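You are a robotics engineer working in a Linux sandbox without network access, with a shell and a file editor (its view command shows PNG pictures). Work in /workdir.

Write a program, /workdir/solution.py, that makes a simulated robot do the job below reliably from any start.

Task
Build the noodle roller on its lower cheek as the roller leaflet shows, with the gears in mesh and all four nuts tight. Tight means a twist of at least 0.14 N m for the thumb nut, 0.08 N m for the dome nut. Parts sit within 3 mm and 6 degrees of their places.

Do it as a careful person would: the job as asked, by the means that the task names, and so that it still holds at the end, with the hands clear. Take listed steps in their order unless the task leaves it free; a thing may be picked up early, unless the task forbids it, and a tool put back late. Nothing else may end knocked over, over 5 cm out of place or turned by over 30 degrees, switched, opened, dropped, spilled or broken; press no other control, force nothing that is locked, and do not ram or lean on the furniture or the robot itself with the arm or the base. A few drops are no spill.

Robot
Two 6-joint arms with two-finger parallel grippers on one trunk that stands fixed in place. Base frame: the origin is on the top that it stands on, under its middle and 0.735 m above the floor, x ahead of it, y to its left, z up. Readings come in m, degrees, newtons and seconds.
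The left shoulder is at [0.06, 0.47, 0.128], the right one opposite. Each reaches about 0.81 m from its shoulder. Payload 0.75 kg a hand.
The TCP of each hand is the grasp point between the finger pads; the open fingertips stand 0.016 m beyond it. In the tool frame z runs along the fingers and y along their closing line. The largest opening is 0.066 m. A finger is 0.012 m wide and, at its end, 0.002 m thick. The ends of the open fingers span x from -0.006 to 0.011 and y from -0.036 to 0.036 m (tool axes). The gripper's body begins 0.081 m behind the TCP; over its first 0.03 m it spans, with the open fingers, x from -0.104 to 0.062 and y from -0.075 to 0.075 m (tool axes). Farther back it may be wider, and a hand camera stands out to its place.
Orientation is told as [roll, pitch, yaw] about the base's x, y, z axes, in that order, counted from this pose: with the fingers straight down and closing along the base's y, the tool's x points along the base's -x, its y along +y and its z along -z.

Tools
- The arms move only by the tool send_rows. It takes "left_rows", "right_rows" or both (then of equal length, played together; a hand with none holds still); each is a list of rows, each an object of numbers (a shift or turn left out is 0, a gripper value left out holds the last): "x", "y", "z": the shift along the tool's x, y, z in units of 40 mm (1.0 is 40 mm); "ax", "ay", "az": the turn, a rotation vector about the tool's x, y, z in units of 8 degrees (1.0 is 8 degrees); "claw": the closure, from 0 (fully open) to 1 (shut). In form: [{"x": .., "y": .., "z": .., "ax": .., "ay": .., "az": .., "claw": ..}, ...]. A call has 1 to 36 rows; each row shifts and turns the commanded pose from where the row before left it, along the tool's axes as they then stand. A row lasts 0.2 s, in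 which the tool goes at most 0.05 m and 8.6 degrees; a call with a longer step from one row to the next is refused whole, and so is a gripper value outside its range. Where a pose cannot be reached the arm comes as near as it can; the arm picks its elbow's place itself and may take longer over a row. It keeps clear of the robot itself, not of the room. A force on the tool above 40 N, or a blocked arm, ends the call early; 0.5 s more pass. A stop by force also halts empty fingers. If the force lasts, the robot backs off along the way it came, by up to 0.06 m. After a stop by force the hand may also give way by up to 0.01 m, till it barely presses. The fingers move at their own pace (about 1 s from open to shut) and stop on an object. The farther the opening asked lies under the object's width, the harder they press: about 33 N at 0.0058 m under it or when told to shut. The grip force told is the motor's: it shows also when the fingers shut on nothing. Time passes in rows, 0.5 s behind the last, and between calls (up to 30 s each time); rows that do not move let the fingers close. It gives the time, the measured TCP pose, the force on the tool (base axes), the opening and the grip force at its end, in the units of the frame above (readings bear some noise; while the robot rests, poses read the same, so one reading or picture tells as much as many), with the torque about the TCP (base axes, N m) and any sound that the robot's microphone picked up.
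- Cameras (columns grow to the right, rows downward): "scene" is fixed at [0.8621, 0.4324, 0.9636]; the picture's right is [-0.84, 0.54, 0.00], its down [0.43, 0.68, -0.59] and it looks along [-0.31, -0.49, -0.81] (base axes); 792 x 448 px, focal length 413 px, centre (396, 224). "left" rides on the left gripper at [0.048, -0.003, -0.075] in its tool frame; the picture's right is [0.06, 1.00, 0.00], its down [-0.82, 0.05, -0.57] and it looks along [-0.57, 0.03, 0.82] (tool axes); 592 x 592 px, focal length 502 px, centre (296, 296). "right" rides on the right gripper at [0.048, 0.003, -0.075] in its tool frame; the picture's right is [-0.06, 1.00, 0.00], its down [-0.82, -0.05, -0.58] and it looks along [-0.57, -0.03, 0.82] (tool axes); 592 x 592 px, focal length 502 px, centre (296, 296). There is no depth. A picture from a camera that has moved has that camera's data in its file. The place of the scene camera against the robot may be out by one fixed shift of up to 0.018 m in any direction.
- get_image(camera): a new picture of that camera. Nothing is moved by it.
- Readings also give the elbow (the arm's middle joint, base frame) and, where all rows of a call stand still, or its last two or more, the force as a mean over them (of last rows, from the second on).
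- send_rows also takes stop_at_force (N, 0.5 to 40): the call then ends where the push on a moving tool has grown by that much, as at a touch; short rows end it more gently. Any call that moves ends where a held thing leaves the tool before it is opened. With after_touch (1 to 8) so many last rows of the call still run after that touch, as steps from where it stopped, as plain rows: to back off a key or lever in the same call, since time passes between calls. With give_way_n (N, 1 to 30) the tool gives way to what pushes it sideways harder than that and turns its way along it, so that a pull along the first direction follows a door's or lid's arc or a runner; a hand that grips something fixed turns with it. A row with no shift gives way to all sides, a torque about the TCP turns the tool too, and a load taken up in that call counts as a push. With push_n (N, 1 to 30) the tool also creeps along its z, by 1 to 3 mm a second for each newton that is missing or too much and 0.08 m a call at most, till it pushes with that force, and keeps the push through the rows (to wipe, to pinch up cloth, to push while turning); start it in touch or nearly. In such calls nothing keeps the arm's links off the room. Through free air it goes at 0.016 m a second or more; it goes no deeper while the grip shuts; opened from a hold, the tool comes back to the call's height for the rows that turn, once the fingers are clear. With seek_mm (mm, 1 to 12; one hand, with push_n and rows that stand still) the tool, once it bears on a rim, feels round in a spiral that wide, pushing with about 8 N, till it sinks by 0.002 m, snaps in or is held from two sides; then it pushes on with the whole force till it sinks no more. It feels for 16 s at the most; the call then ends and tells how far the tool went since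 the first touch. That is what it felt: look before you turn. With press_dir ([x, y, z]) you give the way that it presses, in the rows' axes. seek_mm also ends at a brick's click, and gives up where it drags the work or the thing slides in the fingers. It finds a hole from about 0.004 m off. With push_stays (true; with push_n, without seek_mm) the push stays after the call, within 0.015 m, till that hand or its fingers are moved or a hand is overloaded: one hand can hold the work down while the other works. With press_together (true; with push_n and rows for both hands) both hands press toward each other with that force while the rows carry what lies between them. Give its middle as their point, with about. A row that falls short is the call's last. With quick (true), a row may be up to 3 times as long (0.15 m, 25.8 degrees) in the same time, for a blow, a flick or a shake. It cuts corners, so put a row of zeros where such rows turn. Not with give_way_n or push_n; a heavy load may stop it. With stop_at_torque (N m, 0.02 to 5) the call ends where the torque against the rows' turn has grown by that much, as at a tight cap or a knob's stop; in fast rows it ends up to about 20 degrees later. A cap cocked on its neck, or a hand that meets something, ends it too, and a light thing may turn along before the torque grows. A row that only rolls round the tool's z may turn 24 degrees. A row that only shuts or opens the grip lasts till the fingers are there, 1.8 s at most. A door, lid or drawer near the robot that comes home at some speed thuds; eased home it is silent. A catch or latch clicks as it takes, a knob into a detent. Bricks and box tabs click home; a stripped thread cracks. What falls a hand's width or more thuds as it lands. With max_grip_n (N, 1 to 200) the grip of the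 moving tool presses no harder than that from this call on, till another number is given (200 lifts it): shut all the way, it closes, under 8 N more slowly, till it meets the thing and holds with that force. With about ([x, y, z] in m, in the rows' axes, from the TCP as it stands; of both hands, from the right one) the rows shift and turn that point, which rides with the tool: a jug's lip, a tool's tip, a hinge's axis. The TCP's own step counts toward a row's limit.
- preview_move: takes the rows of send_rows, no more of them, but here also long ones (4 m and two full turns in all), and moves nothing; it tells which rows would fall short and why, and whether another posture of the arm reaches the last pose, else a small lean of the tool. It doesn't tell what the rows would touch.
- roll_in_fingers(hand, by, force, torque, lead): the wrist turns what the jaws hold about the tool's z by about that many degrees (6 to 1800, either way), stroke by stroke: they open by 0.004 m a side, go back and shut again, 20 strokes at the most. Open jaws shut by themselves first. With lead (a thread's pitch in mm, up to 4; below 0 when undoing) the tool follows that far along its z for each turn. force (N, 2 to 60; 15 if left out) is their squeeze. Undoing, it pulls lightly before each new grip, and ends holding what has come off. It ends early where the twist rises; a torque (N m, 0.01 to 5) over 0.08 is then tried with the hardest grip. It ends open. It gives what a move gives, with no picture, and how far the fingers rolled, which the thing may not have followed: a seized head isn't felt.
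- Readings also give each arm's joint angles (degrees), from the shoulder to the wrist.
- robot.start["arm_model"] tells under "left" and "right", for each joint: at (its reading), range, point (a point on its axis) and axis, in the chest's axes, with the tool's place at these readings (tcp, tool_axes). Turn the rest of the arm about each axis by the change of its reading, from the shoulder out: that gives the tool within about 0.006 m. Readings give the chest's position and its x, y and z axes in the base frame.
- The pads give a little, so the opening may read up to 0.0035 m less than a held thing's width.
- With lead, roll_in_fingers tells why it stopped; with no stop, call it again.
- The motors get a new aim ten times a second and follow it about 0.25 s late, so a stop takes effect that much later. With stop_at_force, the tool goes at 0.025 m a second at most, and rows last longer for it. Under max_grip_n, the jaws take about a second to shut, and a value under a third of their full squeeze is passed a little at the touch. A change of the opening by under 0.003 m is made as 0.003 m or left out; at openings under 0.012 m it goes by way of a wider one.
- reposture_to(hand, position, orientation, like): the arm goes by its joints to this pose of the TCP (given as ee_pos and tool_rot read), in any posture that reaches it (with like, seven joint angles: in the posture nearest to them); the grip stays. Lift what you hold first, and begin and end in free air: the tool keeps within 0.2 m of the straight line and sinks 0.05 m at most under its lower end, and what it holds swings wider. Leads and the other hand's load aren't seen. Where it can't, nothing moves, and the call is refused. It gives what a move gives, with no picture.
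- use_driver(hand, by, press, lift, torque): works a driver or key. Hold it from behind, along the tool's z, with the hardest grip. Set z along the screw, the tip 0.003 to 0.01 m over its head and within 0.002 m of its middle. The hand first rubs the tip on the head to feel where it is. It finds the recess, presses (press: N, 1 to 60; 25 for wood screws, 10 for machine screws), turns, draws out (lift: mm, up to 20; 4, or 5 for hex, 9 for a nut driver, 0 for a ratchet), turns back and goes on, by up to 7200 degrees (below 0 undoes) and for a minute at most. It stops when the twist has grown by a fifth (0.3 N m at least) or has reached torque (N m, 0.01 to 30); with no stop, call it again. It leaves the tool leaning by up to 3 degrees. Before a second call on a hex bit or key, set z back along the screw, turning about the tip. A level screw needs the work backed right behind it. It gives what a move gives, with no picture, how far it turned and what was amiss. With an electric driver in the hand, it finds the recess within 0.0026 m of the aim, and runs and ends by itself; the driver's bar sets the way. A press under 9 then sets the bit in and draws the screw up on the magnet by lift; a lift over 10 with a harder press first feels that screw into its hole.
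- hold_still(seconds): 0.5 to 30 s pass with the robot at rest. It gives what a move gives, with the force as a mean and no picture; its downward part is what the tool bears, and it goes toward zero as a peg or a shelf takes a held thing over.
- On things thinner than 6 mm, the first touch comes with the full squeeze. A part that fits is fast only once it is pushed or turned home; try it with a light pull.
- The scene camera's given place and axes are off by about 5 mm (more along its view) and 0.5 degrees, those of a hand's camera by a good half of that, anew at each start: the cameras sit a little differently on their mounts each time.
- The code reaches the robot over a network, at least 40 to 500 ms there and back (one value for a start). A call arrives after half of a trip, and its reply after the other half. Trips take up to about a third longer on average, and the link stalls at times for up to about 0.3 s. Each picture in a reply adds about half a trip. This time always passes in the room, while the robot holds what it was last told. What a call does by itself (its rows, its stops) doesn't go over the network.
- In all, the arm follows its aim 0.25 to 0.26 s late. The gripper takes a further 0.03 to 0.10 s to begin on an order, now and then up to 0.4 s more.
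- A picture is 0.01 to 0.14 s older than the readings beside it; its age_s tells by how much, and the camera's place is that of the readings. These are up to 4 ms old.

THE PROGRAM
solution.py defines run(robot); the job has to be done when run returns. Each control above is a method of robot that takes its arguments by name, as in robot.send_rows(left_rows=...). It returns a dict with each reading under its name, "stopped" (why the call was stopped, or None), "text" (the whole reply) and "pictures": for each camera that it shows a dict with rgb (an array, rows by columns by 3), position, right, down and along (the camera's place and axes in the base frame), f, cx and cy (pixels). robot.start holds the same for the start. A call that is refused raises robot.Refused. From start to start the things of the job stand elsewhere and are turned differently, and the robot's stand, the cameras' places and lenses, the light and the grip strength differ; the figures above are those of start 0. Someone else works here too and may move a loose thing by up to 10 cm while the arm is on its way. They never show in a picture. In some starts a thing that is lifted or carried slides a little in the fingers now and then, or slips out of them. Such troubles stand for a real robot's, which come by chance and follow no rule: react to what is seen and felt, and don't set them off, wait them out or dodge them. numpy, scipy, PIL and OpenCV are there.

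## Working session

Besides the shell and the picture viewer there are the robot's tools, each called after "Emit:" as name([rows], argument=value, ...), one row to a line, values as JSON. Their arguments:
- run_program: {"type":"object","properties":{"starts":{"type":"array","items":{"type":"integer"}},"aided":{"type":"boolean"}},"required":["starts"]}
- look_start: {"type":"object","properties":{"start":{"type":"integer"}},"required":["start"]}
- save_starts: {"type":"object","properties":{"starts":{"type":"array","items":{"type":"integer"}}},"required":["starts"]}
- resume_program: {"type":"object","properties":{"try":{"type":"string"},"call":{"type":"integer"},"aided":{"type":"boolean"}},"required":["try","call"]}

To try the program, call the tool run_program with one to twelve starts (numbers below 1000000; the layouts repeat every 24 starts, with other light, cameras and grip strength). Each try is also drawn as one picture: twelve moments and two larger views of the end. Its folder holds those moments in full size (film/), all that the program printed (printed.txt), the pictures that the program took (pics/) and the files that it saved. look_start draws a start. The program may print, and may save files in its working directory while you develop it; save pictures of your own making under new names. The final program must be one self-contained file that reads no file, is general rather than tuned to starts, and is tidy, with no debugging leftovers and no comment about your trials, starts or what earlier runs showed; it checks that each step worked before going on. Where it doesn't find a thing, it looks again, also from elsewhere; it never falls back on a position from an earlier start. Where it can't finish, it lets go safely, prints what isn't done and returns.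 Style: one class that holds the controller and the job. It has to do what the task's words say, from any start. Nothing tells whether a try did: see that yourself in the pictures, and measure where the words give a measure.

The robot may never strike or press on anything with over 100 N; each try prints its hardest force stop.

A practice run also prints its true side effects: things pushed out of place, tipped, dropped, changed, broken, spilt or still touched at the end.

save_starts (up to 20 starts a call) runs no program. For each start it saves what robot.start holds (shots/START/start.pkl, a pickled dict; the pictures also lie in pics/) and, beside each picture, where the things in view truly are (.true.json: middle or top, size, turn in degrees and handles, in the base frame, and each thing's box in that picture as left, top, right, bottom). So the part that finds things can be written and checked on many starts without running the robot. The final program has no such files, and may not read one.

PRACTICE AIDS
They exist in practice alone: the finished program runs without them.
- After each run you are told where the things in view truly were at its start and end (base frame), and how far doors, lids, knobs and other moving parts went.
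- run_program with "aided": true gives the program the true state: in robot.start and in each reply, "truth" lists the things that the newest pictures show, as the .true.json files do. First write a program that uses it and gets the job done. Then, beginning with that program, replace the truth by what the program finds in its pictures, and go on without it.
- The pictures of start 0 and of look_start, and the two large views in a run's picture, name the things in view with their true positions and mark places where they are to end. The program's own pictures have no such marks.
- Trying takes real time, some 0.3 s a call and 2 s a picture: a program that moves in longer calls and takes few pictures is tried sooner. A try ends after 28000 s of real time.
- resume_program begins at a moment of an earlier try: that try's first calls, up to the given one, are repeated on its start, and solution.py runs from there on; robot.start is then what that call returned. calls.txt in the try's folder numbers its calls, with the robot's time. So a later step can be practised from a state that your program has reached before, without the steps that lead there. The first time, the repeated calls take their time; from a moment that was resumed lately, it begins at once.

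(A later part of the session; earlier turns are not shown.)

```bash
cd /workdir && cat src/b_shapes.py; cat exp/full.py; cat dev/hooks.py; cat dev/build.sh; cat tmp/smoke.py
```

```text
# ---------------------------------------------------------------- the kit (mm)

def circle(radius, x=0, y=0, count=40):
    angle = np.linspace(0, 2 * np.pi, count, endpoint=False)
    return np.c_[x + radius * np.cos(angle), y + radius * np.sin(angle)]


def rectangle(x0, x1, y0, y1):
    return np.array([(x0, y0), (x1, y0), (x1, y1), (x0, y1)], float)


def square(side):
    return rectangle(-side / 2, side / 2, -side / 2, side / 2)


def edge(a, b, face, other_face, sharp, spacing):
    """Samples of an edge: place, direction, both faces' normals, whether it is a crease, length."""
    length = norm(b - a)
    count = max(1, round(length / spacing))
    return [np.r_[(a + (b - a) * (k + 0.5) / count) * MM, unit(b - a), face, other_face, sharp, length * MM / count]
            for k in range(count)]


def loft(levels, spacing=1.6, ends=(True, True)):
    """Edges of a body through anticlockwise outlines, each given with its height."""
    rings = [np.c_[outline, np.full(len(outline), height)] for outline, height in levels]
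    walls = [unit(np.cross(np.roll(low + high, -1, 0) - low - high, high - low)) for low, high in zip(rings, rings[1:])]
    up = np.tile([0.0, 0, 1], (len(rings[0]), 1))
    faces = [-up] + walls + [up]
    samples = []
    for k, ring in enumerate(rings):
        wanted = ends[0] if k == 0 else ends[1] or k < len(walls)
        for i, corner in enumerate(ring):
            if wanted:
                below, above = faces[k][i], faces[k + 1][i]
                samples += edge(corner, ring[(i + 1) % len(ring)], below, above, below @ above < 0.5, spacing)
            if k < len(walls):
                before, after = walls[k][i - 1], walls[k][i]
                samples += edge(corner, rings[k + 1][i], before, after, before @ after < 0.1, spacing)
    return samples


def prism(outline, bottom, top, **options):
    return loft([(outline, bottom), (outline, top)], **options)


def mouth(outline, height, facing, spacing=1.6):
    """Edges of a hole's rim in a face that looks up (1) or down (-1)."""
    ring, face = np.c_[outline, np.full(len(outline), height)][::-1], (0, 0, facing)
    return [sample for a, b in zip(ring, np.roll(ring, -1, 0)) for sample in edge(a, b, face, face, True, spacing)]


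def turned(profile, x=0, y=0, count=40, **options):
    """Edges of a round body, from its radii and their heights."""
    return loft([(circle(radius, x, y, count), height) for radius, height in profile], **options)


def gear_outline():
    tooth = [(11.55, -10.1), (14.85, -6), (16.7, -2.1), (16.7, 2.1), (14.85, 6), (11.55, 10.1)]
    return np.array([(radius * np.cos(angle), radius * np.sin(angle)) for middle in range(0, 360, 30)
                     for radius, offset in tooth for angle in [np.radians(middle + offset)]])


def shape(edges, solids, period=0, middle=None):
    """A model; it looks the same again when turned about its z by the period (0: by any angle)."""
    edges = np.array(edges)
    _, spread_out = np.unique(np.round(edges[:, :3] / (5 * MM)), axis=0, return_index=True)
    middle = (edges[:, :3].min(0) + edges[:, :3].max(0)) / 2 if middle is None else np.array(middle) * MM
    return Record(edges=edges, points=edges[spread_out, :3], solids=solids, period=period, middle=middle,
                  radius=norm(edges[:, :3] - middle).max())


def joined(parts):
    """One model of several parts of the assembly."""
    edges = [np.c_[placed(part.home, part.shape.edges[:, :3]),
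                   part.shape.edges[:, 3:12] @ np.kron(np.eye(3), part.home[:3, :3].T), part.shape.edges[:, 12:]]
             for part in parts]
    return shape(np.vstack(edges), [solid for part in parts for solid in solids_at(part.home, part.shape.solids)], 360)


def roller_shape(square_top, thread_top=None):
    edges = (turned([(4.9, 0), (6, 1.1), (6, 13)], count=24) + prism(circle(14), 13, 103.4, spacing=3)
             + prism(circle(6, count=24), 103.4, 123)
             + loft([(square(7.7), 123), (square(7.7), square_top - 0.5), (square(6.8), square_top)]))
    solids = [drum(6, 1, 13), drum(14, 13, 103.4), drum(6, 103.4, 123),
              block((-3.8, -3.8, 123), (3.8, 3.8, square_top - 0.5))]
    if thread_top:
        edges += turned([(2.85, square_top), (2.85, thread_top - 1.2), (1.7, thread_top)], count=16)
        solids.append(drum(2.85, square_top, thread_top - 0.8))
    return shape(edges, solids, 90)


BOARD_TOP = 12 * MM
RODS = [(58, 0), (0, 64), (0, -64)]
LONG_AXLE, SHORT_AXLE = AXLES = [(0, 14.6), (0, -14.6)]
CHEEK_SIDE = [(86, 46), (76, 46), (70, 21), (24, 21), (24, 72), (14, 82), (-14, 82), (-24, 72)]
CHEEK_OUTLINE = np.array(CHEEK_SIDE + [(x, -y) for x, y in CHEEK_SIDE[::-1]], float)
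CHEEK_SOLIDS = [block((-24, -72, 0), (24, 72, 10)), block((-14, -82, 0), (14, 82, 10)),
                block((24, -21, 0), (76, 21, 10)), block((76, -46, 0), (86, 46, 10))]
CHEEK_EDGES = prism(CHEEK_OUTLINE, 0, 10, spacing=2.5, ends=(False, True))
BUSH_HOLES = [sample for axle in AXLES for sample in mouth(circle(9.77, *axle, 24), 10, 1)]

SHAPES = {
    "lower cheek": shape(CHEEK_EDGES + BUSH_HOLES, CHEEK_SOLIDS, 360),
    "rod": shape(turned([(3.9, 0), (3.9, 120.8), (2.7, 122)], count=24, ends=(False, True)), [drum(4, 0, 121.3)]),
    "upper cheek": shape(
        CHEEK_EDGES + BUSH_HOLES + [sample for rod in RODS for sample in mouth(circle(5.15, *rod, 16), 10, 1)],
        CHEEK_SOLIDS, 360, (17, 0, 5)),
    "bush": shape(
        prism(circle(12.53), 9, 16) + turned([(8, 0), (8.9, 0.9), (8.9, 9)])
        + mouth(circle(7.1, count=24), 16, 1) + mouth(circle(6.7, count=24), 0, -1),
        [drum(12.5, 9, 16), drum(8.9, 0.7, 9)]),
    "thumb nut": shape(
        prism(circle(13.5), 4, 15) + prism(circle(8, count=24), 0, 4)
        + mouth(circle(4.35, count=16), 15, 1) + mouth(circle(4.9, count=16), 0, -1),
        [drum(13.5, 4, 15), drum(8, 0, 4)]),
    "dome nut": shape(
        prism(circle(10.8), 0.4, 11.4) + turned([(10.4, 11.4), (8.4, 16), (4.3, 19.1)], ends=(False, True))
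        + mouth(circle(3.8, count=16), 0, -1), [drum(10.8, 0.4, 11.4), drum(8.4, 11.4, 16), drum(4.3, 16, 19)]),
    "gear": shape(
        prism(gear_outline(), 0, 10) + mouth(square(8.35), 10, 1) + mouth(square(8.35), 0, -1),
        [drum(11.6, 0, 10)] + [solid for angle in range(0, 180, 30)
                               for solid in solids_at(spin("z", angle), [block((-15.3, -1.7, 0), (15.3, 1.7, 10))])], 90),
    "crank": shape(
        prism(circle(9.5), 0, 16) + prism(rectangle(0, 60, -5.55, 5.55), 11.6, 15.6)
        + turned([(4.6, 16), (8.1, 21), (8.1, 42), (4.6, 46.2)], 55)
        + mouth(square(8.4), 16, 1) + mouth(square(8.4), 0, -1),
        [drum(9.5, 0, 16), block((7, -5.5, 11.6), (60, 5.5, 15.6)), drum(8, 21, 42, 55), drum(4.6, 16, 46, 55)],
        360, (18, 0, 13)),
    "sleeve": shape(
        prism(circle(7.95, count=32), 0, 99, spacing=3) + mouth(circle(4.55, count=16), 99, 1)
        + mouth(circle(4.55, count=16), 0, -1), [drum(8, 0, 99)]),
    "short roller": roller_shape(134),
    "long roller": roller_shape(149, 159),
}
GEAR_HOLE = shape(mouth(square(8.35), 10, 1, 0.8) + mouth(square(8.35), 0, -1, 0.8), SHAPES["gear"].solids)
LEAFLET = shape(mouth(rectangle(-305, 0, -211, 211), 0, 1, spacing=8), [block((-305, -211, -4), (0, 211, 0))])
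LEAFLET_SLOPE = 60.6
BOARD_LINE = np.array(mouth(rectangle(-65.5, 236.2, -365.7, 366.2), 11.75, 1, spacing=5))
BOARD = block((-80, -380, 0), (250, 380, 12))
FIXTURES = [BOARD, block((40, -312, 12), (80, -188, 28)), drum(4, 12, 29, 169, 275),
            block((160, 323, 12), (180, 335, 24)), block((10, 182, 12), (50, 198, 26)),
            block((10, 332, 12), (50, 348, 26)), block((101, 235, 12), (115, 295, 26)),
            *[drum(4, 12, 34, -35, y) for y in (-190, -250, -310)],
            *[drum(5.5, 12, 24, x, side * y) for x, y in ((91.5, 30), (-30, 50), (0, 88)) for side in (-1, 1)]]
KIT_PLACES = [("lower cheek", (0, 0, 12)), ("upper cheek", (30, 265, 26)), ("long roller", (60, -210, 14.3)),
              ("short roller", (60, -290, 14.3)), ("sleeve", (-35, -190, 12)), ("sleeve", (-35, -250, 12)),
              ("sleeve", (-35, -310, 12)), *[("rod", (*rod, 22)) for rod in RODS]]


# ---------------------------------------------------------------- grips and seats (mm)

AZIMUTHS, LEANS = grid(np.arange(0, 360, 10), np.arange(-180, 180, 3))


def grip_site(width, low, high, x=0, y=0, beyond=5, every=10, first=0, cost=0.0):
    """Tool poses in a part's frame that take an upright band of it, for each azimuth and lean.

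    Their blindness tells how far the part's foot is out of the hand camera's sight.
    """
    sine, cosine = np.sin(np.radians(LEANS)), np.cos(np.radians(LEANS))
    height = (low + high) / 2 - np.clip(2 * cosine, -1, 1) * ((high - low) / 2 - 1.2 - 5 * np.abs(sine))
    tools = (shift(x * MM, y * MM) @ spin("z", AZIMUTHS) @ shift(beyond * sine * MM, 0, height * MM)
             @ leaning(0, LEANS) @ shift(*-FINGERTIP))
    foot = inverse(tools @ shift(0.048, 0, -0.075) @ spin("y", -35))[:, :3, 3]
    return Record(width=width * MM, tools=tools, centre=np.array([x, y, (low + high) / 2]) * MM,
                  blindness=0.2 * np.maximum(np.degrees(np.arccos(unit(foot)[:, 2])) - 22, 0),
                  cost=np.where((AZIMUTHS - first) % every, np.inf, cost))


JOURNAL, BARREL = grip_site(12, 106, 123, beyond=7), grip_site(28, 60, 80, beyond=9, cost=20)
GRIP_SITES = {
    "bush": [grip_site(25, 9, 16), grip_site(25, 9, 16, beyond=3, cost=2), grip_site(25, 11, 16, cost=8)],
    "thumb nut": [grip_site(27, 3, 15), grip_site(27, 8, 15, beyond=3, cost=4)],
    "dome nut": [grip_site(21.5, 1, 11.4), grip_site(21.5, 5, 11.4, beyond=3, cost=4)],
    "gear": [grip_site(33.4, 1, 10, every=30), grip_site(33.4, 4, 10, beyond=3, every=30, cost=4)],
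    "sleeve": [grip_site(16, 79, 99, beyond=11), grip_site(16, 76, 99, beyond=3.5, cost=3)],
    "short roller": [JOURNAL, BARREL],
    "long roller": [JOURNAL, BARREL],
    "crank": [grip_site(19, 2, 16, beyond=7), grip_site(16.2, 23, 42, x=55, beyond=9, cost=3),
              grip_site(19, 0, 11, beyond=3, cost=3), grip_site(16.2, 21, 42, x=55, beyond=3.5, cost=4)],
    "upper cheek": ([grip_site(42, -4, 10, x=x, every=180, cost=(x - 17) / 4) for x in (32, 37, 44, 52)]
                    + [grip_site(48, -4, 10, y=side * y, every=180, first=90, cost=cost)
                       for side in (-1, 1) for y, cost in ((30, 13), (34, 8.5), (41, 10), (50, 12.5))]
                    + [grip_site(42, 0, 10, x=34, every=180, cost=10)]
                    + [grip_site(48, 0, 10, y=y, every=180, first=90, cost=14) for y in (-32, 32)]),
}


THREADS = {"thumb nut": Record(pitch=1.25 * MM, top=15 * MM, width=27 * MM, twist=0.14),
           "dome nut": Record(pitch=1.0 * MM, top=11.4 * MM, width=21.6 * MM, twist=0.08)}
BITES = np.array([13, 10, 8.5, 7, 5.5]) * MM
KNOB = GRIP_SITES["crank"][1]
FRAMEWORK = ("lower cheek", "rod", "sleeve", "upper cheek")
KEYED = ("gear", "crank")
TURNING = KEYED + ("short roller", "long roller")


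def seat(kind, place, height, depth, mate, yaw=0):
    """Where a part ends in the assembly, how far above that it first meets its mate, and the mate's kind.

    Its spare is the height at which it may be let go.
    """
    return Record(kind=kind, pose=shift(*np.array([*place, height]) * MM) @ spin("z", yaw), depth=depth * MM, mate=mate,
                  spare=(depth - 3 if kind in THREADS else 1.5) * MM)


ROD_ENDS = 23 * MM
SEATS = [
    *[seat("bush", axle, 13, 9, "lower cheek") for axle in (SHORT_AXLE, LONG_AXLE)],
    seat("short roller", SHORT_AXLE, 16, 13, "bush", yaw=15), seat("long roller", LONG_AXLE, 16, 13, "bush"),
    *[seat("sleeve", rod, 22, 122, "rod") for rod in RODS],
    seat("upper cheek", (0, 0), 121, 54, "lower cheek"),
    seat("bush", SHORT_AXLE, 122, 28, "short roller"), seat("bush", LONG_AXLE, 122, 53, "long roller"),
    *[seat("thumb nut", rod, 131, 13, "rod") for rod in RODS],
    seat("gear", SHORT_AXLE, 139, 11, "short roller", yaw=15), seat("gear", LONG_AXLE, 139, 36, "long roller"),
    seat("crank", LONG_AXLE, 149, 26, "long roller", yaw=180),
    seat("dome nut", LONG_AXLE, 165, 10, "long roller"),
]
CAP = 200
RES = {}
def run(robot):
    try:
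        if START in RES: job = RESUME(robot, RES[START])
        else:
            job = RollerBuilder(Spy(robot)); job.find_bench()
            for arm in job.arms.values(): job.survey(arm)
            job.detect(job.views); LOG(job.missing())
        for p in job.fitted():
            if p.kind in THREADS and not p.tight: job.in_work = p; job.screw(p)
        for st in SEATS[len(job.fitted()) - 4:]:
            CHECK(job, st.kind); job.fill(st)
        LOG('DONE')
    except Exception: LOG(_tb.format_exc())
    CHECK(job, 'end'); job.withdraw()


# ======== DEV HOOKS ========
import pickle as _pk, time as _time, traceback as _tb, os as _os
np.set_printoptions(linewidth=220, suppress=True, precision=2)
cv2.setNumThreads(1)
_LOG = open('log.txt', 'w', buffering=1)
CAP = 1e9; _T0 = _time.time()
class Spy:
    def __init__(s, robot, n=0):
        s.r, s.start, s.Refused, s.n, s.f, s.clock, s.truth = robot, robot.start, robot.Refused, n, open('calls.pk', 'wb'), 0, robot.start.get('truth')
        global SPY; SPY = s
        _pk.dump(('start', {}, {a: b for a, b in robot.start.items() if a != 'pictures'}), s.f)
    def __getattr__(s, name):
        def call(**k):
            if _time.time() - _T0 > CAP * 60 and not s.__dict__.get('capped'): s.capped = 1; raise TimeoutError('cap')
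            o = getattr(s.r, name)(**k); o['wall'] = _time.time() - _T0; s.n += 1; s.clock = o.get('clock', s.clock)
            if 'truth' in o and name == 'get_image': s.truth = o['truth']
            _pk.dump((name, k, {a: b for a, b in o.items() if a != 'pictures'}), s.f); s.f.flush()
            odd = [l for l in o['text'].split('\n') if not l.startswith(('stops so far', 'hardest press', 'clock', 'left_', 'right_', 'chest', 'left joints', 'right joints'))]
            if name != 'get_image' and (odd or o['stopped']): LOG('  !!', name, odd or o['stopped'])
            return o
        return call
def LOG(*a): print(f'[{SPY.n} {SPY.clock:.0f}s]', *a, file=_LOG)
def _keep(view, name, **more):
    cv2.imwrite(name + '.jpg', view.rgb[..., ::-1], [cv2.IMWRITE_JPEG_QUALITY, 97, cv2.IMWRITE_JPEG_SAMPLING_FACTOR, cv2.IMWRITE_JPEG_SAMPLING_FACTOR_444])
    view.name = _os.path.abspath(name)
    _pk.dump({**{k: v for k, v in vars(view).items() if k not in ('rgb', 'free')}, 'free': cv2.imencode('.png', view.free)[1], 'truth': SPY.truth, **more}, open(name + '.pk', 'wb'))
_snapshot = RollerBuilder.snapshot
def _snap(self, arm):
    view = _snapshot(self, arm)
    _os.makedirs('v', exist_ok=True)
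    light = Record(**{**vars(view), 'arm': Record(**{**vars(arm), 'held': None, 'sightings': None})})
    _keep(light, f'v/{SPY.n:04d}', parts=[{k: v for k, v in vars(p).items() if k not in ('shape', 'holder', 'seat', 'mate', 'site')} | {'held': bool(p.holder)} for p in self.parts], fixtures=self.fixtures[len(FIXTURES):], base=self.base)
    view.name = light.name
    return view
RollerBuilder.snapshot = _snap

def CHECK(job, name):
    r = job.robot; job.robot = None; job.stances = {}; V = job.views, job.scene
    if name != 'surveyed': job.views, job.scene = [], None
    job.reply = {a: b for a, b in job.reply.items() if a != 'pictures'}
    class P(_pk.Pickler):
        def persistent_id(s, o):
            for k, sh in SHAPES.items():
                if o is sh: return ('shape', k)
            if isinstance(o, Record) and hasattr(o, 'blindness'): return ('site', *next((k, i) for k, l in GRIP_SITES.items() for i, s in enumerate(l) if s is o))
            if isinstance(o, np.ndarray) and o.dtype == np.uint8 and o.size > 1e5:
                return ('img', cv2.imencode('.jpg' if o.ndim == 3 else '.png', o, [cv2.IMWRITE_JPEG_QUALITY, 97, cv2.IMWRITE_JPEG_SAMPLING_FACTOR, cv2.IMWRITE_JPEG_SAMPLING_FACTOR_444] if o.ndim == 3 else [])[1].tobytes())
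    with open(f'state_{SPY.n}.pk', 'wb') as f: P(f).dump(vars(job))
    job.robot = r; job.views, job.scene = V; LOG('CHECK', name)
def RESUME(robot, path):
    class U(_pk.Unpickler):
        def persistent_load(s, i): return SHAPES[i[1]] if i[0] == 'shape' else GRIP_SITES[i[1]][i[2]] if i[0] == 'site' else cv2.imdecode(np.frombuffer(i[1], np.uint8), -1)
    job = RollerBuilder.__new__(RollerBuilder); vars(job).update(U(open('/workdir/runs/' + path + '.pk', 'rb')).load())
    job.robot = Spy(robot, int(path.rsplit('_', 1)[1])); old = [a.told for a in job.arms.values()]
    if 'left_ee_pos' in robot.start: job.read(robot.start)
    LOG('resumed', np.array([a.told for a in job.arms.values()]) - old)
    return job
_log0 = LOG
def LOG(*a, quiet=None):
    if a: _log0(*a)
def DIFF(pivot, a, b): return untwist(inverse(pivot) @ a @ inverse(b) @ pivot) * np.repeat([57.3, 1e3], 3)
START = int(_os.getcwd().rsplit('start', 1)[1]) if 'start' in _os.getcwd() else -1
#!/bin/bash
# build.sh [experiment.py]  -> solution.py (without argument: the final file, LOG lines stripped)
cd /workdir
if [ -n "$1" ]; then cat src/*.py dev/hooks.py "$1" > solution.py; else cat src/*.py | grep -v '^ *LOG(' > solution.py; fi
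python3 -m py_compile solution.py && wc -l solution.py
# whole job offline with a fake arm and no vision
exec(open('/workdir/dev/fake.py').read())
MISHAPS=0;CHECK=lambda *a:0
_L=LOG
LOG=lambda *a,**k:a and a[0] in os.environ.get('L','').split(',') and _L('  ',*a)
for s in map(int,sys.argv[1:]):
    job=layout(s);fake(job);t=time.time();job.robot.Refused=KeyError;job.reply=dict(job.reply)
    job.snapshot=lambda a:Record();job.refit=lambda p,pose,*a:(pose,.8);job.synchronise=lambda a:0
    def inspect(arm,p):
        if p.holder: p.pose=job.tool(arm)@p.grip
        else: p.pose=shift(z=(.005 if p.home is None else (p.home-p.seat.pose)[2,3])*(p.kind in THREADS))@job.seat_pose(p)
        for m in job.fitted(): m.pose=m.home
        return .8
    job.inspect=inspect
    job.wrist_torque=lambda a:.4 if 'tighten' in [f.name for f in traceback.extract_stack()] else .09
    def sb(turn): raise Trouble('search')
    job.search_bench=sb
    r0=job.route
    def route(arm,goal):
        try: return r0(arm,goal)
        except Trouble:
            ends=np.array([job.joints(arm),goal]);free=job.passage(arm,ends)
            load=placed(arm.held.grip,arm.held.shape.points) if arm.held else np.zeros((0,3))
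            for e in ends:
                print('end',arm.hand,e,(arm.base@forward(arm,e))[:3,3]*1e3,(arm.base@forward(arm,e))[:3,2],'exits',len(job.exits(arm,e)),'margin',job.margin(arm,e),'room',job.room(arm,e,job.solids(),arm.width,load)*1e3,job.room(arm,e,job.body(job.other(arm)),arm.width,load)*1e3)
                for h in job.solve(arm,shift(z=np.arange(1,2)*.01)@arm.base@forward(arm,e)): print('    ',h,'%.1f %.1f %.1f'%(job.margin(arm,h),job.room(arm,h,job.solids(),arm.width,load)*1e3,job.room(arm,h,job.body(job.other(arm)),arm.width,load)*1e3),free(e,h))
            raise
    if 'V' in os.environ: job.route=route
    try:
        for st in SEATS: job.fill(st)
        job.in_work=None;job.withdraw();r=[bool(np.abs(job.joints(a)-PARKED)[:3].max()<6) for a in job.arms.values()]
    except Exception as e: r=(st.kind,repr(e),[f'{f.name}:{f.lineno}' for f in traceback.extract_tb(e.__traceback__)])
    print(s,r,'calls',job.n,'sim %.0fs cpu %.0fs'%(job.rows*.2,time.time()-t),flush=True)
```

```bash
cd /workdir && cat src/d_control.py; cat tmp/dome.py
```

```text
# ---------------------------------------------------------------- the job

SURVEY = [(30, 50, 15, 0), (-10, -20, 35, 10), (-50, 190, 15, 0), (-70, 370, 15, 0), (70, 390, 15, 0), (220, 370, 10, 10),
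          (220, 200, 10, 15), (210, 30, 10, 20), (40, 30, 0, 35), (220, 120, -25, 35), (210, 330, 25, 30),
          (40, 400, 30, 25), (-70, 340, -20, 25), (-30, 150, -30, 30)]
POSTS = [(0, 0.3), (-30, 0.3), (0, 0.36), (-30, 0.38)]
LIFT, HOVER, JAW_PLAY, BERTH = 25 * MM, 18 * MM, 7 * MM, 14 * MM
REGRIP_COST, TIGHT_COST, HOPELESS = 8.0, 25.0, 120.0
MISHAPS = 5
WARNINGS = ("out of reach", "leant on something")
ASSEMBLY_MIDDLE = np.array([15, 0, 95]) * MM


class Trouble(Exception):
    """A step did not work."""


class RollerBuilder:
    def __init__(self, robot):
        self.robot = robot
        self.arms, self.parts, self.views, self.fixtures = {}, [], [], list(FIXTURES)
        self.assembly, self.stances, self.failures = np.eye(4), {}, []
        self.in_work = self.last_moved = None
        for hand in HANDS:
            model = robot.start["arm_model"][hand]
            self.arms[hand] = Record(
                hand=hand, shoulder=np.round(robot.start["chest position"], 3) + model["point"][1], base=np.eye(4),
                offsets=np.zeros(6), friction=np.zeros((6, 2)), doubt=FRICTION_DOUBT, held=None)
        self.read(robot.start)
        for hand, arm in self.arms.items():
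            arm.aim = forward(arm, arm.told)
            arm.mount = inverse(arm.aim) @ picture_pose(robot.start["pictures"][hand])

    # ------------------------------------------------------------ moving

    def read(self, reply):
        """Takes over a reply's readings; the tool's pose sharpens the rounded joint angles."""
        self.reply = reply
        for hand, arm in self.arms.items():
            told = np.delete(reply[f"{hand}_joint angles"], 2)
            tool = forward(arm, told)
            turn = Rotation.from_euler("xyz", reply[f"{hand}_tool_rot"], degrees=True).as_matrix() * (-1, 1, -1)
            miss = np.r_[Rotation.from_matrix(turn @ tool[:3, :3].T).as_rotvec(), reply[f"{hand}_ee_pos"] - tool[:3, 3]]
            weights = 1 / np.repeat([6e-4, 0.12 * MM], 3)
            slopes = jacobian(arm, told) * weights[:, None]
            arm.told = told + np.linalg.solve(slopes.T @ slopes + np.eye(6) / 0.03 ** 2, slopes.T @ (miss * weights))
            arm.width = reply[f"{hand}_width"]

    @staticmethod
    def joints(arm):
        return arm.told + arm.offsets

    def other(self, arm):
        return self.arms[HANDS[arm.hand == "left"]]

    def tool(self, arm):
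        return arm.base @ forward(arm, self.joints(arm))

    @staticmethod
    def solve(arm, poses):
        return backward(arm, inverse(arm.base) @ poses)

    @staticmethod
    def margin(arm, joints):
        return np.minimum(joint_margin(joints), joint_margin(joints - arm.offsets))

    @staticmethod
    def rows_to(arm, aim):
        """Rows that command a pose in the base frame, or else an opening of the jaws."""
        if np.isscalar(aim):
            return [{"claw": float(np.clip(1 - aim / 0.066, 0, 1))}]
        rows, start, change = [], arm.aim, untwist(inverse(arm.aim) @ aim)
        fastest = 8.4 if norm(np.delete(change, 2)) > 1e-7 else 23.9
        for share in np.linspace(0, 1, 2 + int(max(np.divide(gap(start, aim), (0.045, fastest)))))[1:]:
            step = untwist(inverse(arm.aim) @ start @ twist(change * share))
            values = np.r_[np.degrees(step[:3]) / 8, step[3:] / 0.04].round(5)
            rows.append(dict(zip(("ax", "ay", "az", "x", "y", "z"), values.tolist())))
            arm.aim = arm.aim @ twist(step)
        return rows

    def send(self, arm, aims, **options):
        """Commands a series of poses and openings."""
        self.last_moved, rows = arm, [row for aim in aims for row in self.rows_to(arm, aim)]
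        for first in range(0, len(rows), 36):
            self.read(self.robot.send_rows(**{f"{arm.hand}_rows": rows[first:first + 36]}, **options))
            warnings = [words for words in WARNINGS if words in self.reply["text"] and "x" in rows[-1]]
            amiss = self.reply["stopped"] or ", ".join(warnings)
            if amiss:
                arm.aim, arm.in_step, self.other(arm).in_step = forward(arm, arm.told), False, False
                raise Trouble(f"the {arm.hand} arm reported: {amiss}")

    def synchronise(self, arm):
        """Makes the commanded pose known again by commanding it outright; for free air only."""
        turn = Rotation.from_matrix(arm.aim[:3, :3] * (-1, 1, -1)).as_euler("xyz", degrees=True)
        self.read(self.robot.reposture_to(hand=arm.hand, position=arm.aim[:3, 3].tolist(), orientation=turn.tolist(),
                                          like=np.insert(arm.told, 2, 0).tolist()))
        arm.in_step = True

    def regain(self, arm):
        """After a stop: rises a little from where the hand has got to."""
        if not arm.in_step:
            arm.aim = shift(z=3 * MM) @ self.aim_for(arm, self.joints(arm))
            self.synchronise(arm)

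    @staticmethod
    def aim_for(arm, joints, slack=0, push=0):
        """The pose to command: as far past the joint angles as weight and friction hold each joint back.

        slack tells how each joint is moving, from -1 to 1; push is the downward force that the tool is to exert.
        """
        lever = jacobian(arm, joints, (0, 0, -0.1))[5]
        lead = LEAD + LEAD_PER_LEVER * lever + (DEAD_BAND - BAND_PER_LEVER * lever) * slack
        lead += (arm.friction[:, 0] * (1 - slack) + arm.friction[:, 1] * (1 + slack)) / 2
        lead -= np.degrees(push * jacobian(arm, joints, FINGERTIP * (0, 0, 1))[5]) / STIFFNESS
        return forward(arm, joints - arm.offsets + lead)

    def follow(self, arm, path, push=None, point=FINGERTIP):
        """Runs through joint angles. Without a push the tool is in free air, and the friction is learnt.

        In free air a nearly straight arm comes to rest at a sure height only while it stretches, so it ends
        by righting the tool a little about a point.
        """
        slopes = jacobian(arm, path[-1], point)
        stretch = np.linalg.solve(slopes, np.r_[0.7 * slopes[:3, 1], 0, 0, 0])
        if push is None and stretch[2] < -1:
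            path = [*path[:-1], *(path[-1] - back * (stretch + SAG / 4) for back in (2, 2, 1, 0))]
        start = before = self.joints(arm)
        slack, aims = np.zeros(6), []
        for joints in path:
            slack, before = np.clip(slack + (joints - before) / LEAST_MOTION, -1, 1), joints
            aims.append(self.aim_for(arm, joints, slack, push or 0))
        self.send(arm, aims)
        miss = before - self.joints(arm)
        miss -= stretch * (stretch @ miss) / (stretch @ stretch + 1)
        if push is None and np.abs(miss).max() < 1.8:
            self.learn(arm, slack, miss, np.maximum(np.abs(self.joints(arm) - start), np.ptp(path, axis=0) - 0.5))

    @staticmethod
    def learn(arm, slack, miss, motion):
        """Kalman step for how far each joint has to be overdriven backward and forward."""
        forgotten = min(1.0, 0.03 + motion[:5].max() / 50)
        doubt, ways = arm.doubt + forgotten * (FRICTION_DOUBT - arm.doubt), np.c_[1 - slack, 1 + slack] / 2
        driven, stuck = ~STICKY | (np.abs(slack) > 0.8), STICKY & (motion < 0.03)
        shared = (doubt * ways[:, None]).sum(2)
        gain = shared * (driven / ((shared * ways).sum(1) + AIM_NOISE ** 2))[:, None]
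        arm.friction = np.clip(arm.friction + gain * (miss + 0.15 * slack * stuck)[:, None], -1, 1)
        arm.doubt = doubt - (gain * ~stuck[:, None])[:, :, None] * shared[:, None]

    def line(self, arm, poses, point):
        """Joint angles for tool poses; a sticky joint is left alone where the others can place the point."""
        path, weights = [self.joints(arm)], 1 / np.r_[[np.radians(0.35)] * 3, 0.1 * MM, 0.1 * MM, 0.4 * MM]
        for exact in self.solve(arm, np.array(poses)):
            slopes, kept, best = jacobian(arm, exact, point) * weights[:, None], np.zeros(6, bool), exact
            for joint in (2, 0, 1):
                kept[joint] = True
                change = (path[-1] - exact) * kept
                change[~kept] = np.linalg.lstsq(slopes[:, ~kept], -slopes @ change, rcond=None)[0]
                kept[joint] = norm(slopes @ change) < 1.5
                best = exact + change if kept[joint] else best
            path.append(best)
        return path[1:]

    def glide(self, arm, goal, step=8 * MM, point=FINGERTIP, push=None):
        """Goes to a pose, a point of the tool moving straight in steps of at most this length."""
        start = self.tool(arm) @ shift(*point)
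        change = untwist(inverse(start) @ goal @ shift(*point))
        count = int(max(norm(change[3:]), 0.15 * norm(change[:3])) / step) + 1
        poses = [start @ twist(change * (k + 1) / count) @ shift(*-point) for k in range(count)]
        self.follow(arm, self.line(arm, poses, point), push, point)

    def settle(self, arm, goal, point=FINGERTIP):
        """Corrects the tool's pose until the sticky joints are right and a point of the tool is in its place."""
        held_up = 0
        for attempt in range(9):
            wanted = self.line(arm, [goal], point)[0] - self.joints(arm)
            miss = placed(goal, point) - placed(self.tool(arm), point)
            if norm(miss) < (0.9 + attempt / 10) * MM and (attempt > 3 or np.abs(wanted[STICKY]).max() < 0.06):
                return
            held_up = held_up + 1 if miss[2] < -4.5 * MM else 0
            if held_up > 3:
                raise Trouble(f"the {arm.hand} hand has come down on something")
            self.glide(arm, goal, point=point)

    def jaws(self, arm, opening, **options):
        self.send(arm, [opening], **options)

    def open_for(self, arm, tool, width):
        """Opens the jaws as far beyond a part's width as there is room for in a pose."""
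        joints, solids = self.solve(arm, tool), self.obstacles(arm)
        roomy = (width + play for play in (0.018, 0.012) if self.room(arm, joints, solids, width + play) > 0)
        self.jaws(arm, next(roomy, width + JAW_PLAY), max_grip_n=200)

    # ------------------------------------------------------------ keeping clear

    def solids(self, *skipped):
        """Everything that stands on the table."""
        return self.fixtures + [solid for part in self.parts if not part.holder and all(part is not s for s in skipped)
                                for solid in solids_at(part.pose, part.shape.solids)]

    def body(self, arm, joints=None, opening=None):
        return solids_at(arm.base, arm_solids(arm, self.joints(arm) if joints is None else joints, opening or arm.width))

    def obstacles(self, arm, *skipped):
        return self.solids(*skipped) + self.body(self.other(arm))

    @staticmethod
    def room(arm, joints, solids, opening, load=np.zeros((0, 3)), caution=1.0):
        """How much room the arm has, with the points of a load in its tool frame."""
        elbow, wrist, tool = (arm.base @ link for link in links(arm, joints))
        limbs = np.vstack([placed(elbow, UPPER_ARM_BALLS), np.linspace(elbow[:3, 3], wrist[:3, 3], 10)])
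        return min(clearance(limbs, LIMB_RADII + caution * 3 * MM, solids),
                   clearance(placed(tool, np.vstack([hand_points(opening), load])),
                             np.r_[caution * HAND_MARGIN, np.zeros(len(load))], solids))

    @staticmethod
    def between(arm, start, goal, distance=0.036, angle=7.5):
        """A straight way in joint space, in steps of at most this size, without its start."""
        poses = forward(arm, np.linspace(start, goal, 9))
        count = max(max(d / distance, a / angle) for d, a in map(gap, poses, poses[1:])) * 8
        return np.linspace(start, goal, int(count) + 2)[1:]

    def passage(self, arm, ends):
        """A test of straight ways in joint space; only what is near at one of the ends may be passed closely there."""
        load = placed(arm.held.grip, arm.held.shape.points) if arm.held else np.zeros((0, 3))
        places, everything = forward(arm, ends)[:, :3, 3], self.obstacles(arm)

        def room(joints, solids):
            return self.room(arm, joints, solids, arm.width, load)

        def droop(joints):
            """How far a roller is tilted in the way in which its weight can turn it between the fingers."""
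            tool = forward(arm, joints)
            return np.abs(np.cross((tool @ arm.held.grip)[:, :3, 2], tool[:, :3, 1])[:, 2]).max()

        def clear(joints):
            widening = 0.12 * np.maximum(norm(forward(arm, joints)[:3, 3] - places) - 0.015, 0) - MM
            return room(joints, everything) > BERTH or all(
                room(joints, solids) > min(BERTH, *widening + spare) for spare, solids in groups.items())

        def free(a, b):
            steps = self.between(arm, a, b, 0.008, 4)
            if arm.held and "roller" in arm.held.kind and droop(steps) > max(0.35, droop(ends) + 0.05):
                return False
            return all(clear(joints) for first in (4, 0, 2, 6, 1, 3, 5, 7) for joints in steps[first::8])

        groups = {}
        for solid in everything:
            groups.setdefault(tuple(room(end, [solid]) for end in ends), []).append(solid)
        return free

    def exits(self, arm, joints):
        """Ways straight up from a pose, as far as the arm reaches and nothing comes nearer."""
        solids, ways = self.obstacles(arm), [[joints]]
        spare = min(BERTH, self.room(arm, joints, solids, arm.width) - MM)
        for higher in self.solve(arm, shift(z=np.arange(1, 8) * 0.025) @ arm.base @ forward(arm, joints)):
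            if self.margin(arm, higher) < 1 or self.room(arm, higher, solids, arm.width) < spare:
                break
            ways.append(ways[-1] + [higher])
        return ways

    def fits_in(self, arm, joints):
        return self.margin(arm, joints) > -7 and self.room(arm, joints, self.solids(), arm.width, caution=0) > -4 * MM

    def route(self, arm, goal):
        """Corners of a free way to the goal: ways branch out from both ends, straight up at first, until two meet."""
        if not self.fits_in(arm, goal) or self.room(arm, goal, self.body(self.other(arm)), arm.width) < 0:
            raise Trouble(f"the {arm.hand} arm cannot go there")
        ends = np.array([self.joints(arm), goal])
        free, trees, chance = self.passage(arm, ends), [self.exits(arm, end) for end in ends], np.random.default_rng(0)

        def pairs():
            yield from sorted(product(*trees), key=lambda pair: len(pair[0]) ** 2 + len(pair[1]) ** 2)
            for side in np.arange(1200) % 2:
                way = trees[side][chance.integers(len(trees[side]))]
                corner = way[-1] + chance.normal((0, -5, 3, 0, 0, 0), (4, 4, 7, 9, 9, 15)) * chance.uniform(0.3, 2.5)
                if self.margin(arm, corner) > 1 and free(way[-1], corner):
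                    trees[side].append(way + [corner])
                    highest = sorted(trees[1 - side], key=lambda other: -forward(arm, other[-1])[2, 3])
                    for other in highest[0], highest[chance.integers(len(highest))]:
                        yield (other, trees[1][-1]) if side else (trees[0][-1], other)

        for out, back in pairs():
            if free(out[-1], back[-1]):
                way, rest = out[:1], out[1:] + back[::-1]
                while rest:
                    rest = rest[next((k for k in range(len(rest) - 1, 0, -1) if free(way[-1], rest[k])), 0):]
                    way.append(rest.pop(0))
                return way
        raise Trouble(f"the {arm.hand} arm finds no free way")

    def travel(self, arm, goal):
        self.regain(arm)
        way = self.route(arm, goal)
        self.follow(arm, np.vstack([self.between(arm, a, b) for a, b in zip(way, way[1:])]))

    def park(self, arm):
        if np.abs(self.joints(arm) - PARKED)[:3].max() > 6:
            self.travel(arm, np.r_[PARKED[:5], self.joints(arm)[5]])

    def make_way(self, arm, *tools):
        """Sends the other hand to watch the assembly from a post that is clear of these poses of this hand."""
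        def clear(joints, post):
            return self.room(arm, joints, self.body(other, post), FULL_OPENING, caution=5) > 0.01

        other, work = self.other(arm), self.solve(arm, np.array(tools))
        post = next((post for post in other.posts if all(clear(joints, post) for joints in work)), PARKED)
        if np.abs(self.joints(other) - post).max() > 4:
            if not clear(self.joints(arm), post):
                self.park(arm)
            self.travel(other, post)
        if other.width < FULL_OPENING - 2 * MM:
            self.jaws(other, FULL_OPENING)

    # ------------------------------------------------------------ looking

    def snapshot(self, arm):
        view = make_view(self.robot.get_image(camera=arm.hand)["pictures"][arm.hand], self.tool(arm) @ arm.mount)
        view.arm, view.told, view.blockers = arm, arm.told, self.body(self.other(arm))
        mask_fingers(view, arm.mount, arm.width + (MM if arm.held else 0))
        return view

    def viewpoint(self, arm, target, swing, slant, distance, lowest=0.0):
        """Joint angles that aim the camera at a point, or None.

        It looks as nearly as it can at this slant from straight down, and swung aside from the arm's direction.
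        """
        direction = spin("z", heading(target - placed(arm.base, arm.shoulder)) + swing) @ spin("y", 180 - slant)
        poses = leaning(*grid(np.arange(0, 360, 10), np.arange(-60, 90, 5)))
        cameras = poses @ arm.mount @ spin("x", 6)
        poses[:, :3, 3] = target - cameras[:, :3, 2] * distance - cameras[:, :3, 3]
        joints = self.solve(arm, poses)
        cost = np.degrees(np.arccos(np.clip(cameras[:, :3, 2] @ direction[:3, 2], -1, 1)))
        cost += 0.04 * np.abs(joints - self.joints(arm)).sum(1)
        usable, solids = np.flatnonzero((self.margin(arm, joints) > 2) & (poses[:, 2, 3] > lowest)), self.obstacles(arm)
        return next((joints[index] for index in sorted(usable, key=cost.item)
                     if self.room(arm, joints[index], solids, FULL_OPENING) > 0.012), None)

    def look(self, arm, *aim, **options):
        """Takes a picture from a viewpoint; None where the arm does not get there."""
        joints = self.viewpoint(arm, *aim, **options)
        if joints is None:
            return None
        try:
            self.travel(arm, joints)
            self.jaws(arm, FULL_OPENING)
        except Trouble as trouble:
            LOG('TROUBLE look', trouble)
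            self.regain(arm)
            return None
        return self.snapshot(arm)

    def sight(self, view, doubt):
        """Locates a hand camera's view on the board and keeps that for the arm's calibration."""
        cheeks = [part.pose for part in self.parts if "cheek" in part.kind and not part.holder]
        view.located, view.information = locate_camera(view, cheeks, self.solids(), doubt)

    def calibrate(self, arm):
        """Fits the joints' offsets, the arm's place and the camera's turn to the located views."""
        views = [view for view in self.views if view.arm is arm]
        told, seen = np.array([view.told for view in views]), inverse(np.array([view.located for view in views]))
        floor = np.diag(np.repeat([np.radians(0.05), 0.2 * MM], 3) ** 2)
        weights = [np.linalg.cholesky(inverse(4 * inverse(view.information + np.eye(6)) + floor)).T for view in views]
        scales = np.r_[[3] * 6, np.radians([0.35, 0.35, 0]), 0.02, 0.02, 0.003, np.radians([0.3, 0.3])]

        def misfit(values):
            change = values * scales
            arm.offsets, arm.base = change[:6], self.base @ about(arm.shoulder, twist(change[6:12]))
            arm.mount = about(FINGERTIP, twist(np.r_[change[12:], 0, 0, 0, 0])) @ arm.first_mount
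            off = seen @ arm.base @ forward(arm, told + arm.offsets) @ arm.mount
            off = np.c_[Rotation.from_matrix(off[:, :3, :3]).as_rotvec(), off[:, :3, 3]]
            return np.r_[(weights @ off[..., None]).ravel(), values]

        values = least_squares(misfit, 0 * scales, loss="soft_l1").x
        misfit(least_squares(misfit, values, loss="cauchy", f_scale=2).x)
        for view in views:
            view.pose = arm.base @ forward(arm, view.told + arm.offsets) @ arm.mount

    def find_bench(self):
        """Moves the hands out of the scene camera's way and finds the board and the leaflet."""
        for arm in self.arms.values():
            way = [arm.told, arm.told - (0, 16, 0, 0, 0, 0), PARKED]
            self.follow(arm, np.vstack([self.between(arm, a, b) for a, b in zip(way, way[1:])]))
            self.synchronise(arm)
        picture = self.robot.get_image(camera="scene")["pictures"]["scene"]
        given = picture_pose(picture)
        self.scene = make_view(picture, given)
        board, match = find_board(self.scene)
        if match < 0.5:
            raise Trouble("the roller board is not to be seen")
        for kind, place in KIT_PLACES:
            self.add(kind, shift(*np.array(place) * MM))
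        self.scene.pose = inverse(board) @ given
        self.sight(self.scene, 1)
        self.scene.pose = self.scene.located
        board = given @ inverse(self.scene.pose)
        self.base = inverse(shift(*board[:2, 3]) @ spin("z", yaw_of(board)))
        self.leaflet, = solids_at(find_leaflet(self.scene)[0], LEAFLET.solids)
        self.fixtures.append(self.leaflet)
        for arm in self.arms.values():
            arm.base = self.base

    def add(self, kind, pose):
        """Notes a part; home is its pose in the assembly, once it belongs to that."""
        home = pose if kind in ("lower cheek", "rod") else None
        self.parts.append(Record(kind=kind, shape=SHAPES[kind], pose=pose, holder=None, seat=None, home=home,
                                 tight=False, least_share=0.4 if kind in ("thumb nut", "crank") else 0.52))

    def survey(self, arm):
        """Photographs the arm's half of the table, and calibrates the arm on these pictures."""
        side, given_mount, views = -SIDE[arm.hand], arm.mount, []
        for number, (x, y, swing, slant) in enumerate(SURVEY):
            target = np.array([x, side * y, 15]) * MM
            view = self.look(arm, target, side * swing, slant, 0.1 + 0.25 / np.cos(np.radians(slant)), lowest=0.22)
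            if view is None:
                continue
            views.append(view)
            arm.first_mount = locate_mount(views, given_mount)
            self.sight(view, 5 if number < 2 else 1.5)
            self.views.append(view)
            self.calibrate(arm)
        self.park(arm)
        posts = [self.viewpoint(arm, ASSEMBLY_MIDDLE, side * swing, 62, distance) for swing, distance in POSTS]
        arm.posts = [post for post in posts if post is not None]
exec(open('/workdir/dev/lib.py').read())
def built(s):
    job=layout(s)
    for st in SEATS:
        p=next((p for p in job.parts if p.kind==st.kind and p.home is None),None)
        if p is None: job.add(st.kind,st.pose);p=job.parts[-1]
        p.seat,p.turn=st,np.eye(4);p.mate=min(job.fitted(st.mate), key=lambda mate: norm((mate.home - st.pose)[:3, 3]));p.pose=p.home=st.pose
    return job,p
if __name__=='__main__':
  for s in map(int,sys.argv[1:]):
    job,nut=built(s);(crank,)=job.fitted('crank');print('layout',s,[(placed(a.base,a.shoulder)*1e3).round() for a in job.arms.values()])
    for cost,arm,att in job.upright_attitudes(nut):
        row=[]
        for turn in (0,-20,20,-45,45):
            crank.pose=crank.seat.pose@spin('z',turn);best=(999,)
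            for roll in (180,0):
                st=Record(arm=arm,attitude=att@spin('z',roll));l,f=(job.stroke(nut,st,0,job.solids(nut),firm) for firm in (False,True))
                if l.worth*f.worth: best=min(best,(int(cost+20/l.worth+2/f.worth),int(l.length),int(f.length)))
            tool=job.over_nut(nut,att,0,8*MM);rolling=solids_at(tool,ROLLING_HAND)+job.body(arm,job.solve(arm,tool))[-1:]
            row.append('%s h%.0f'%(best,job.knob_hold(job.other(arm),rolling).cost))
        print('  ',arm.hand,'az %d lean %d'%(heading(-att[:3,2]),cost),' '.join(row),flush=True)
```

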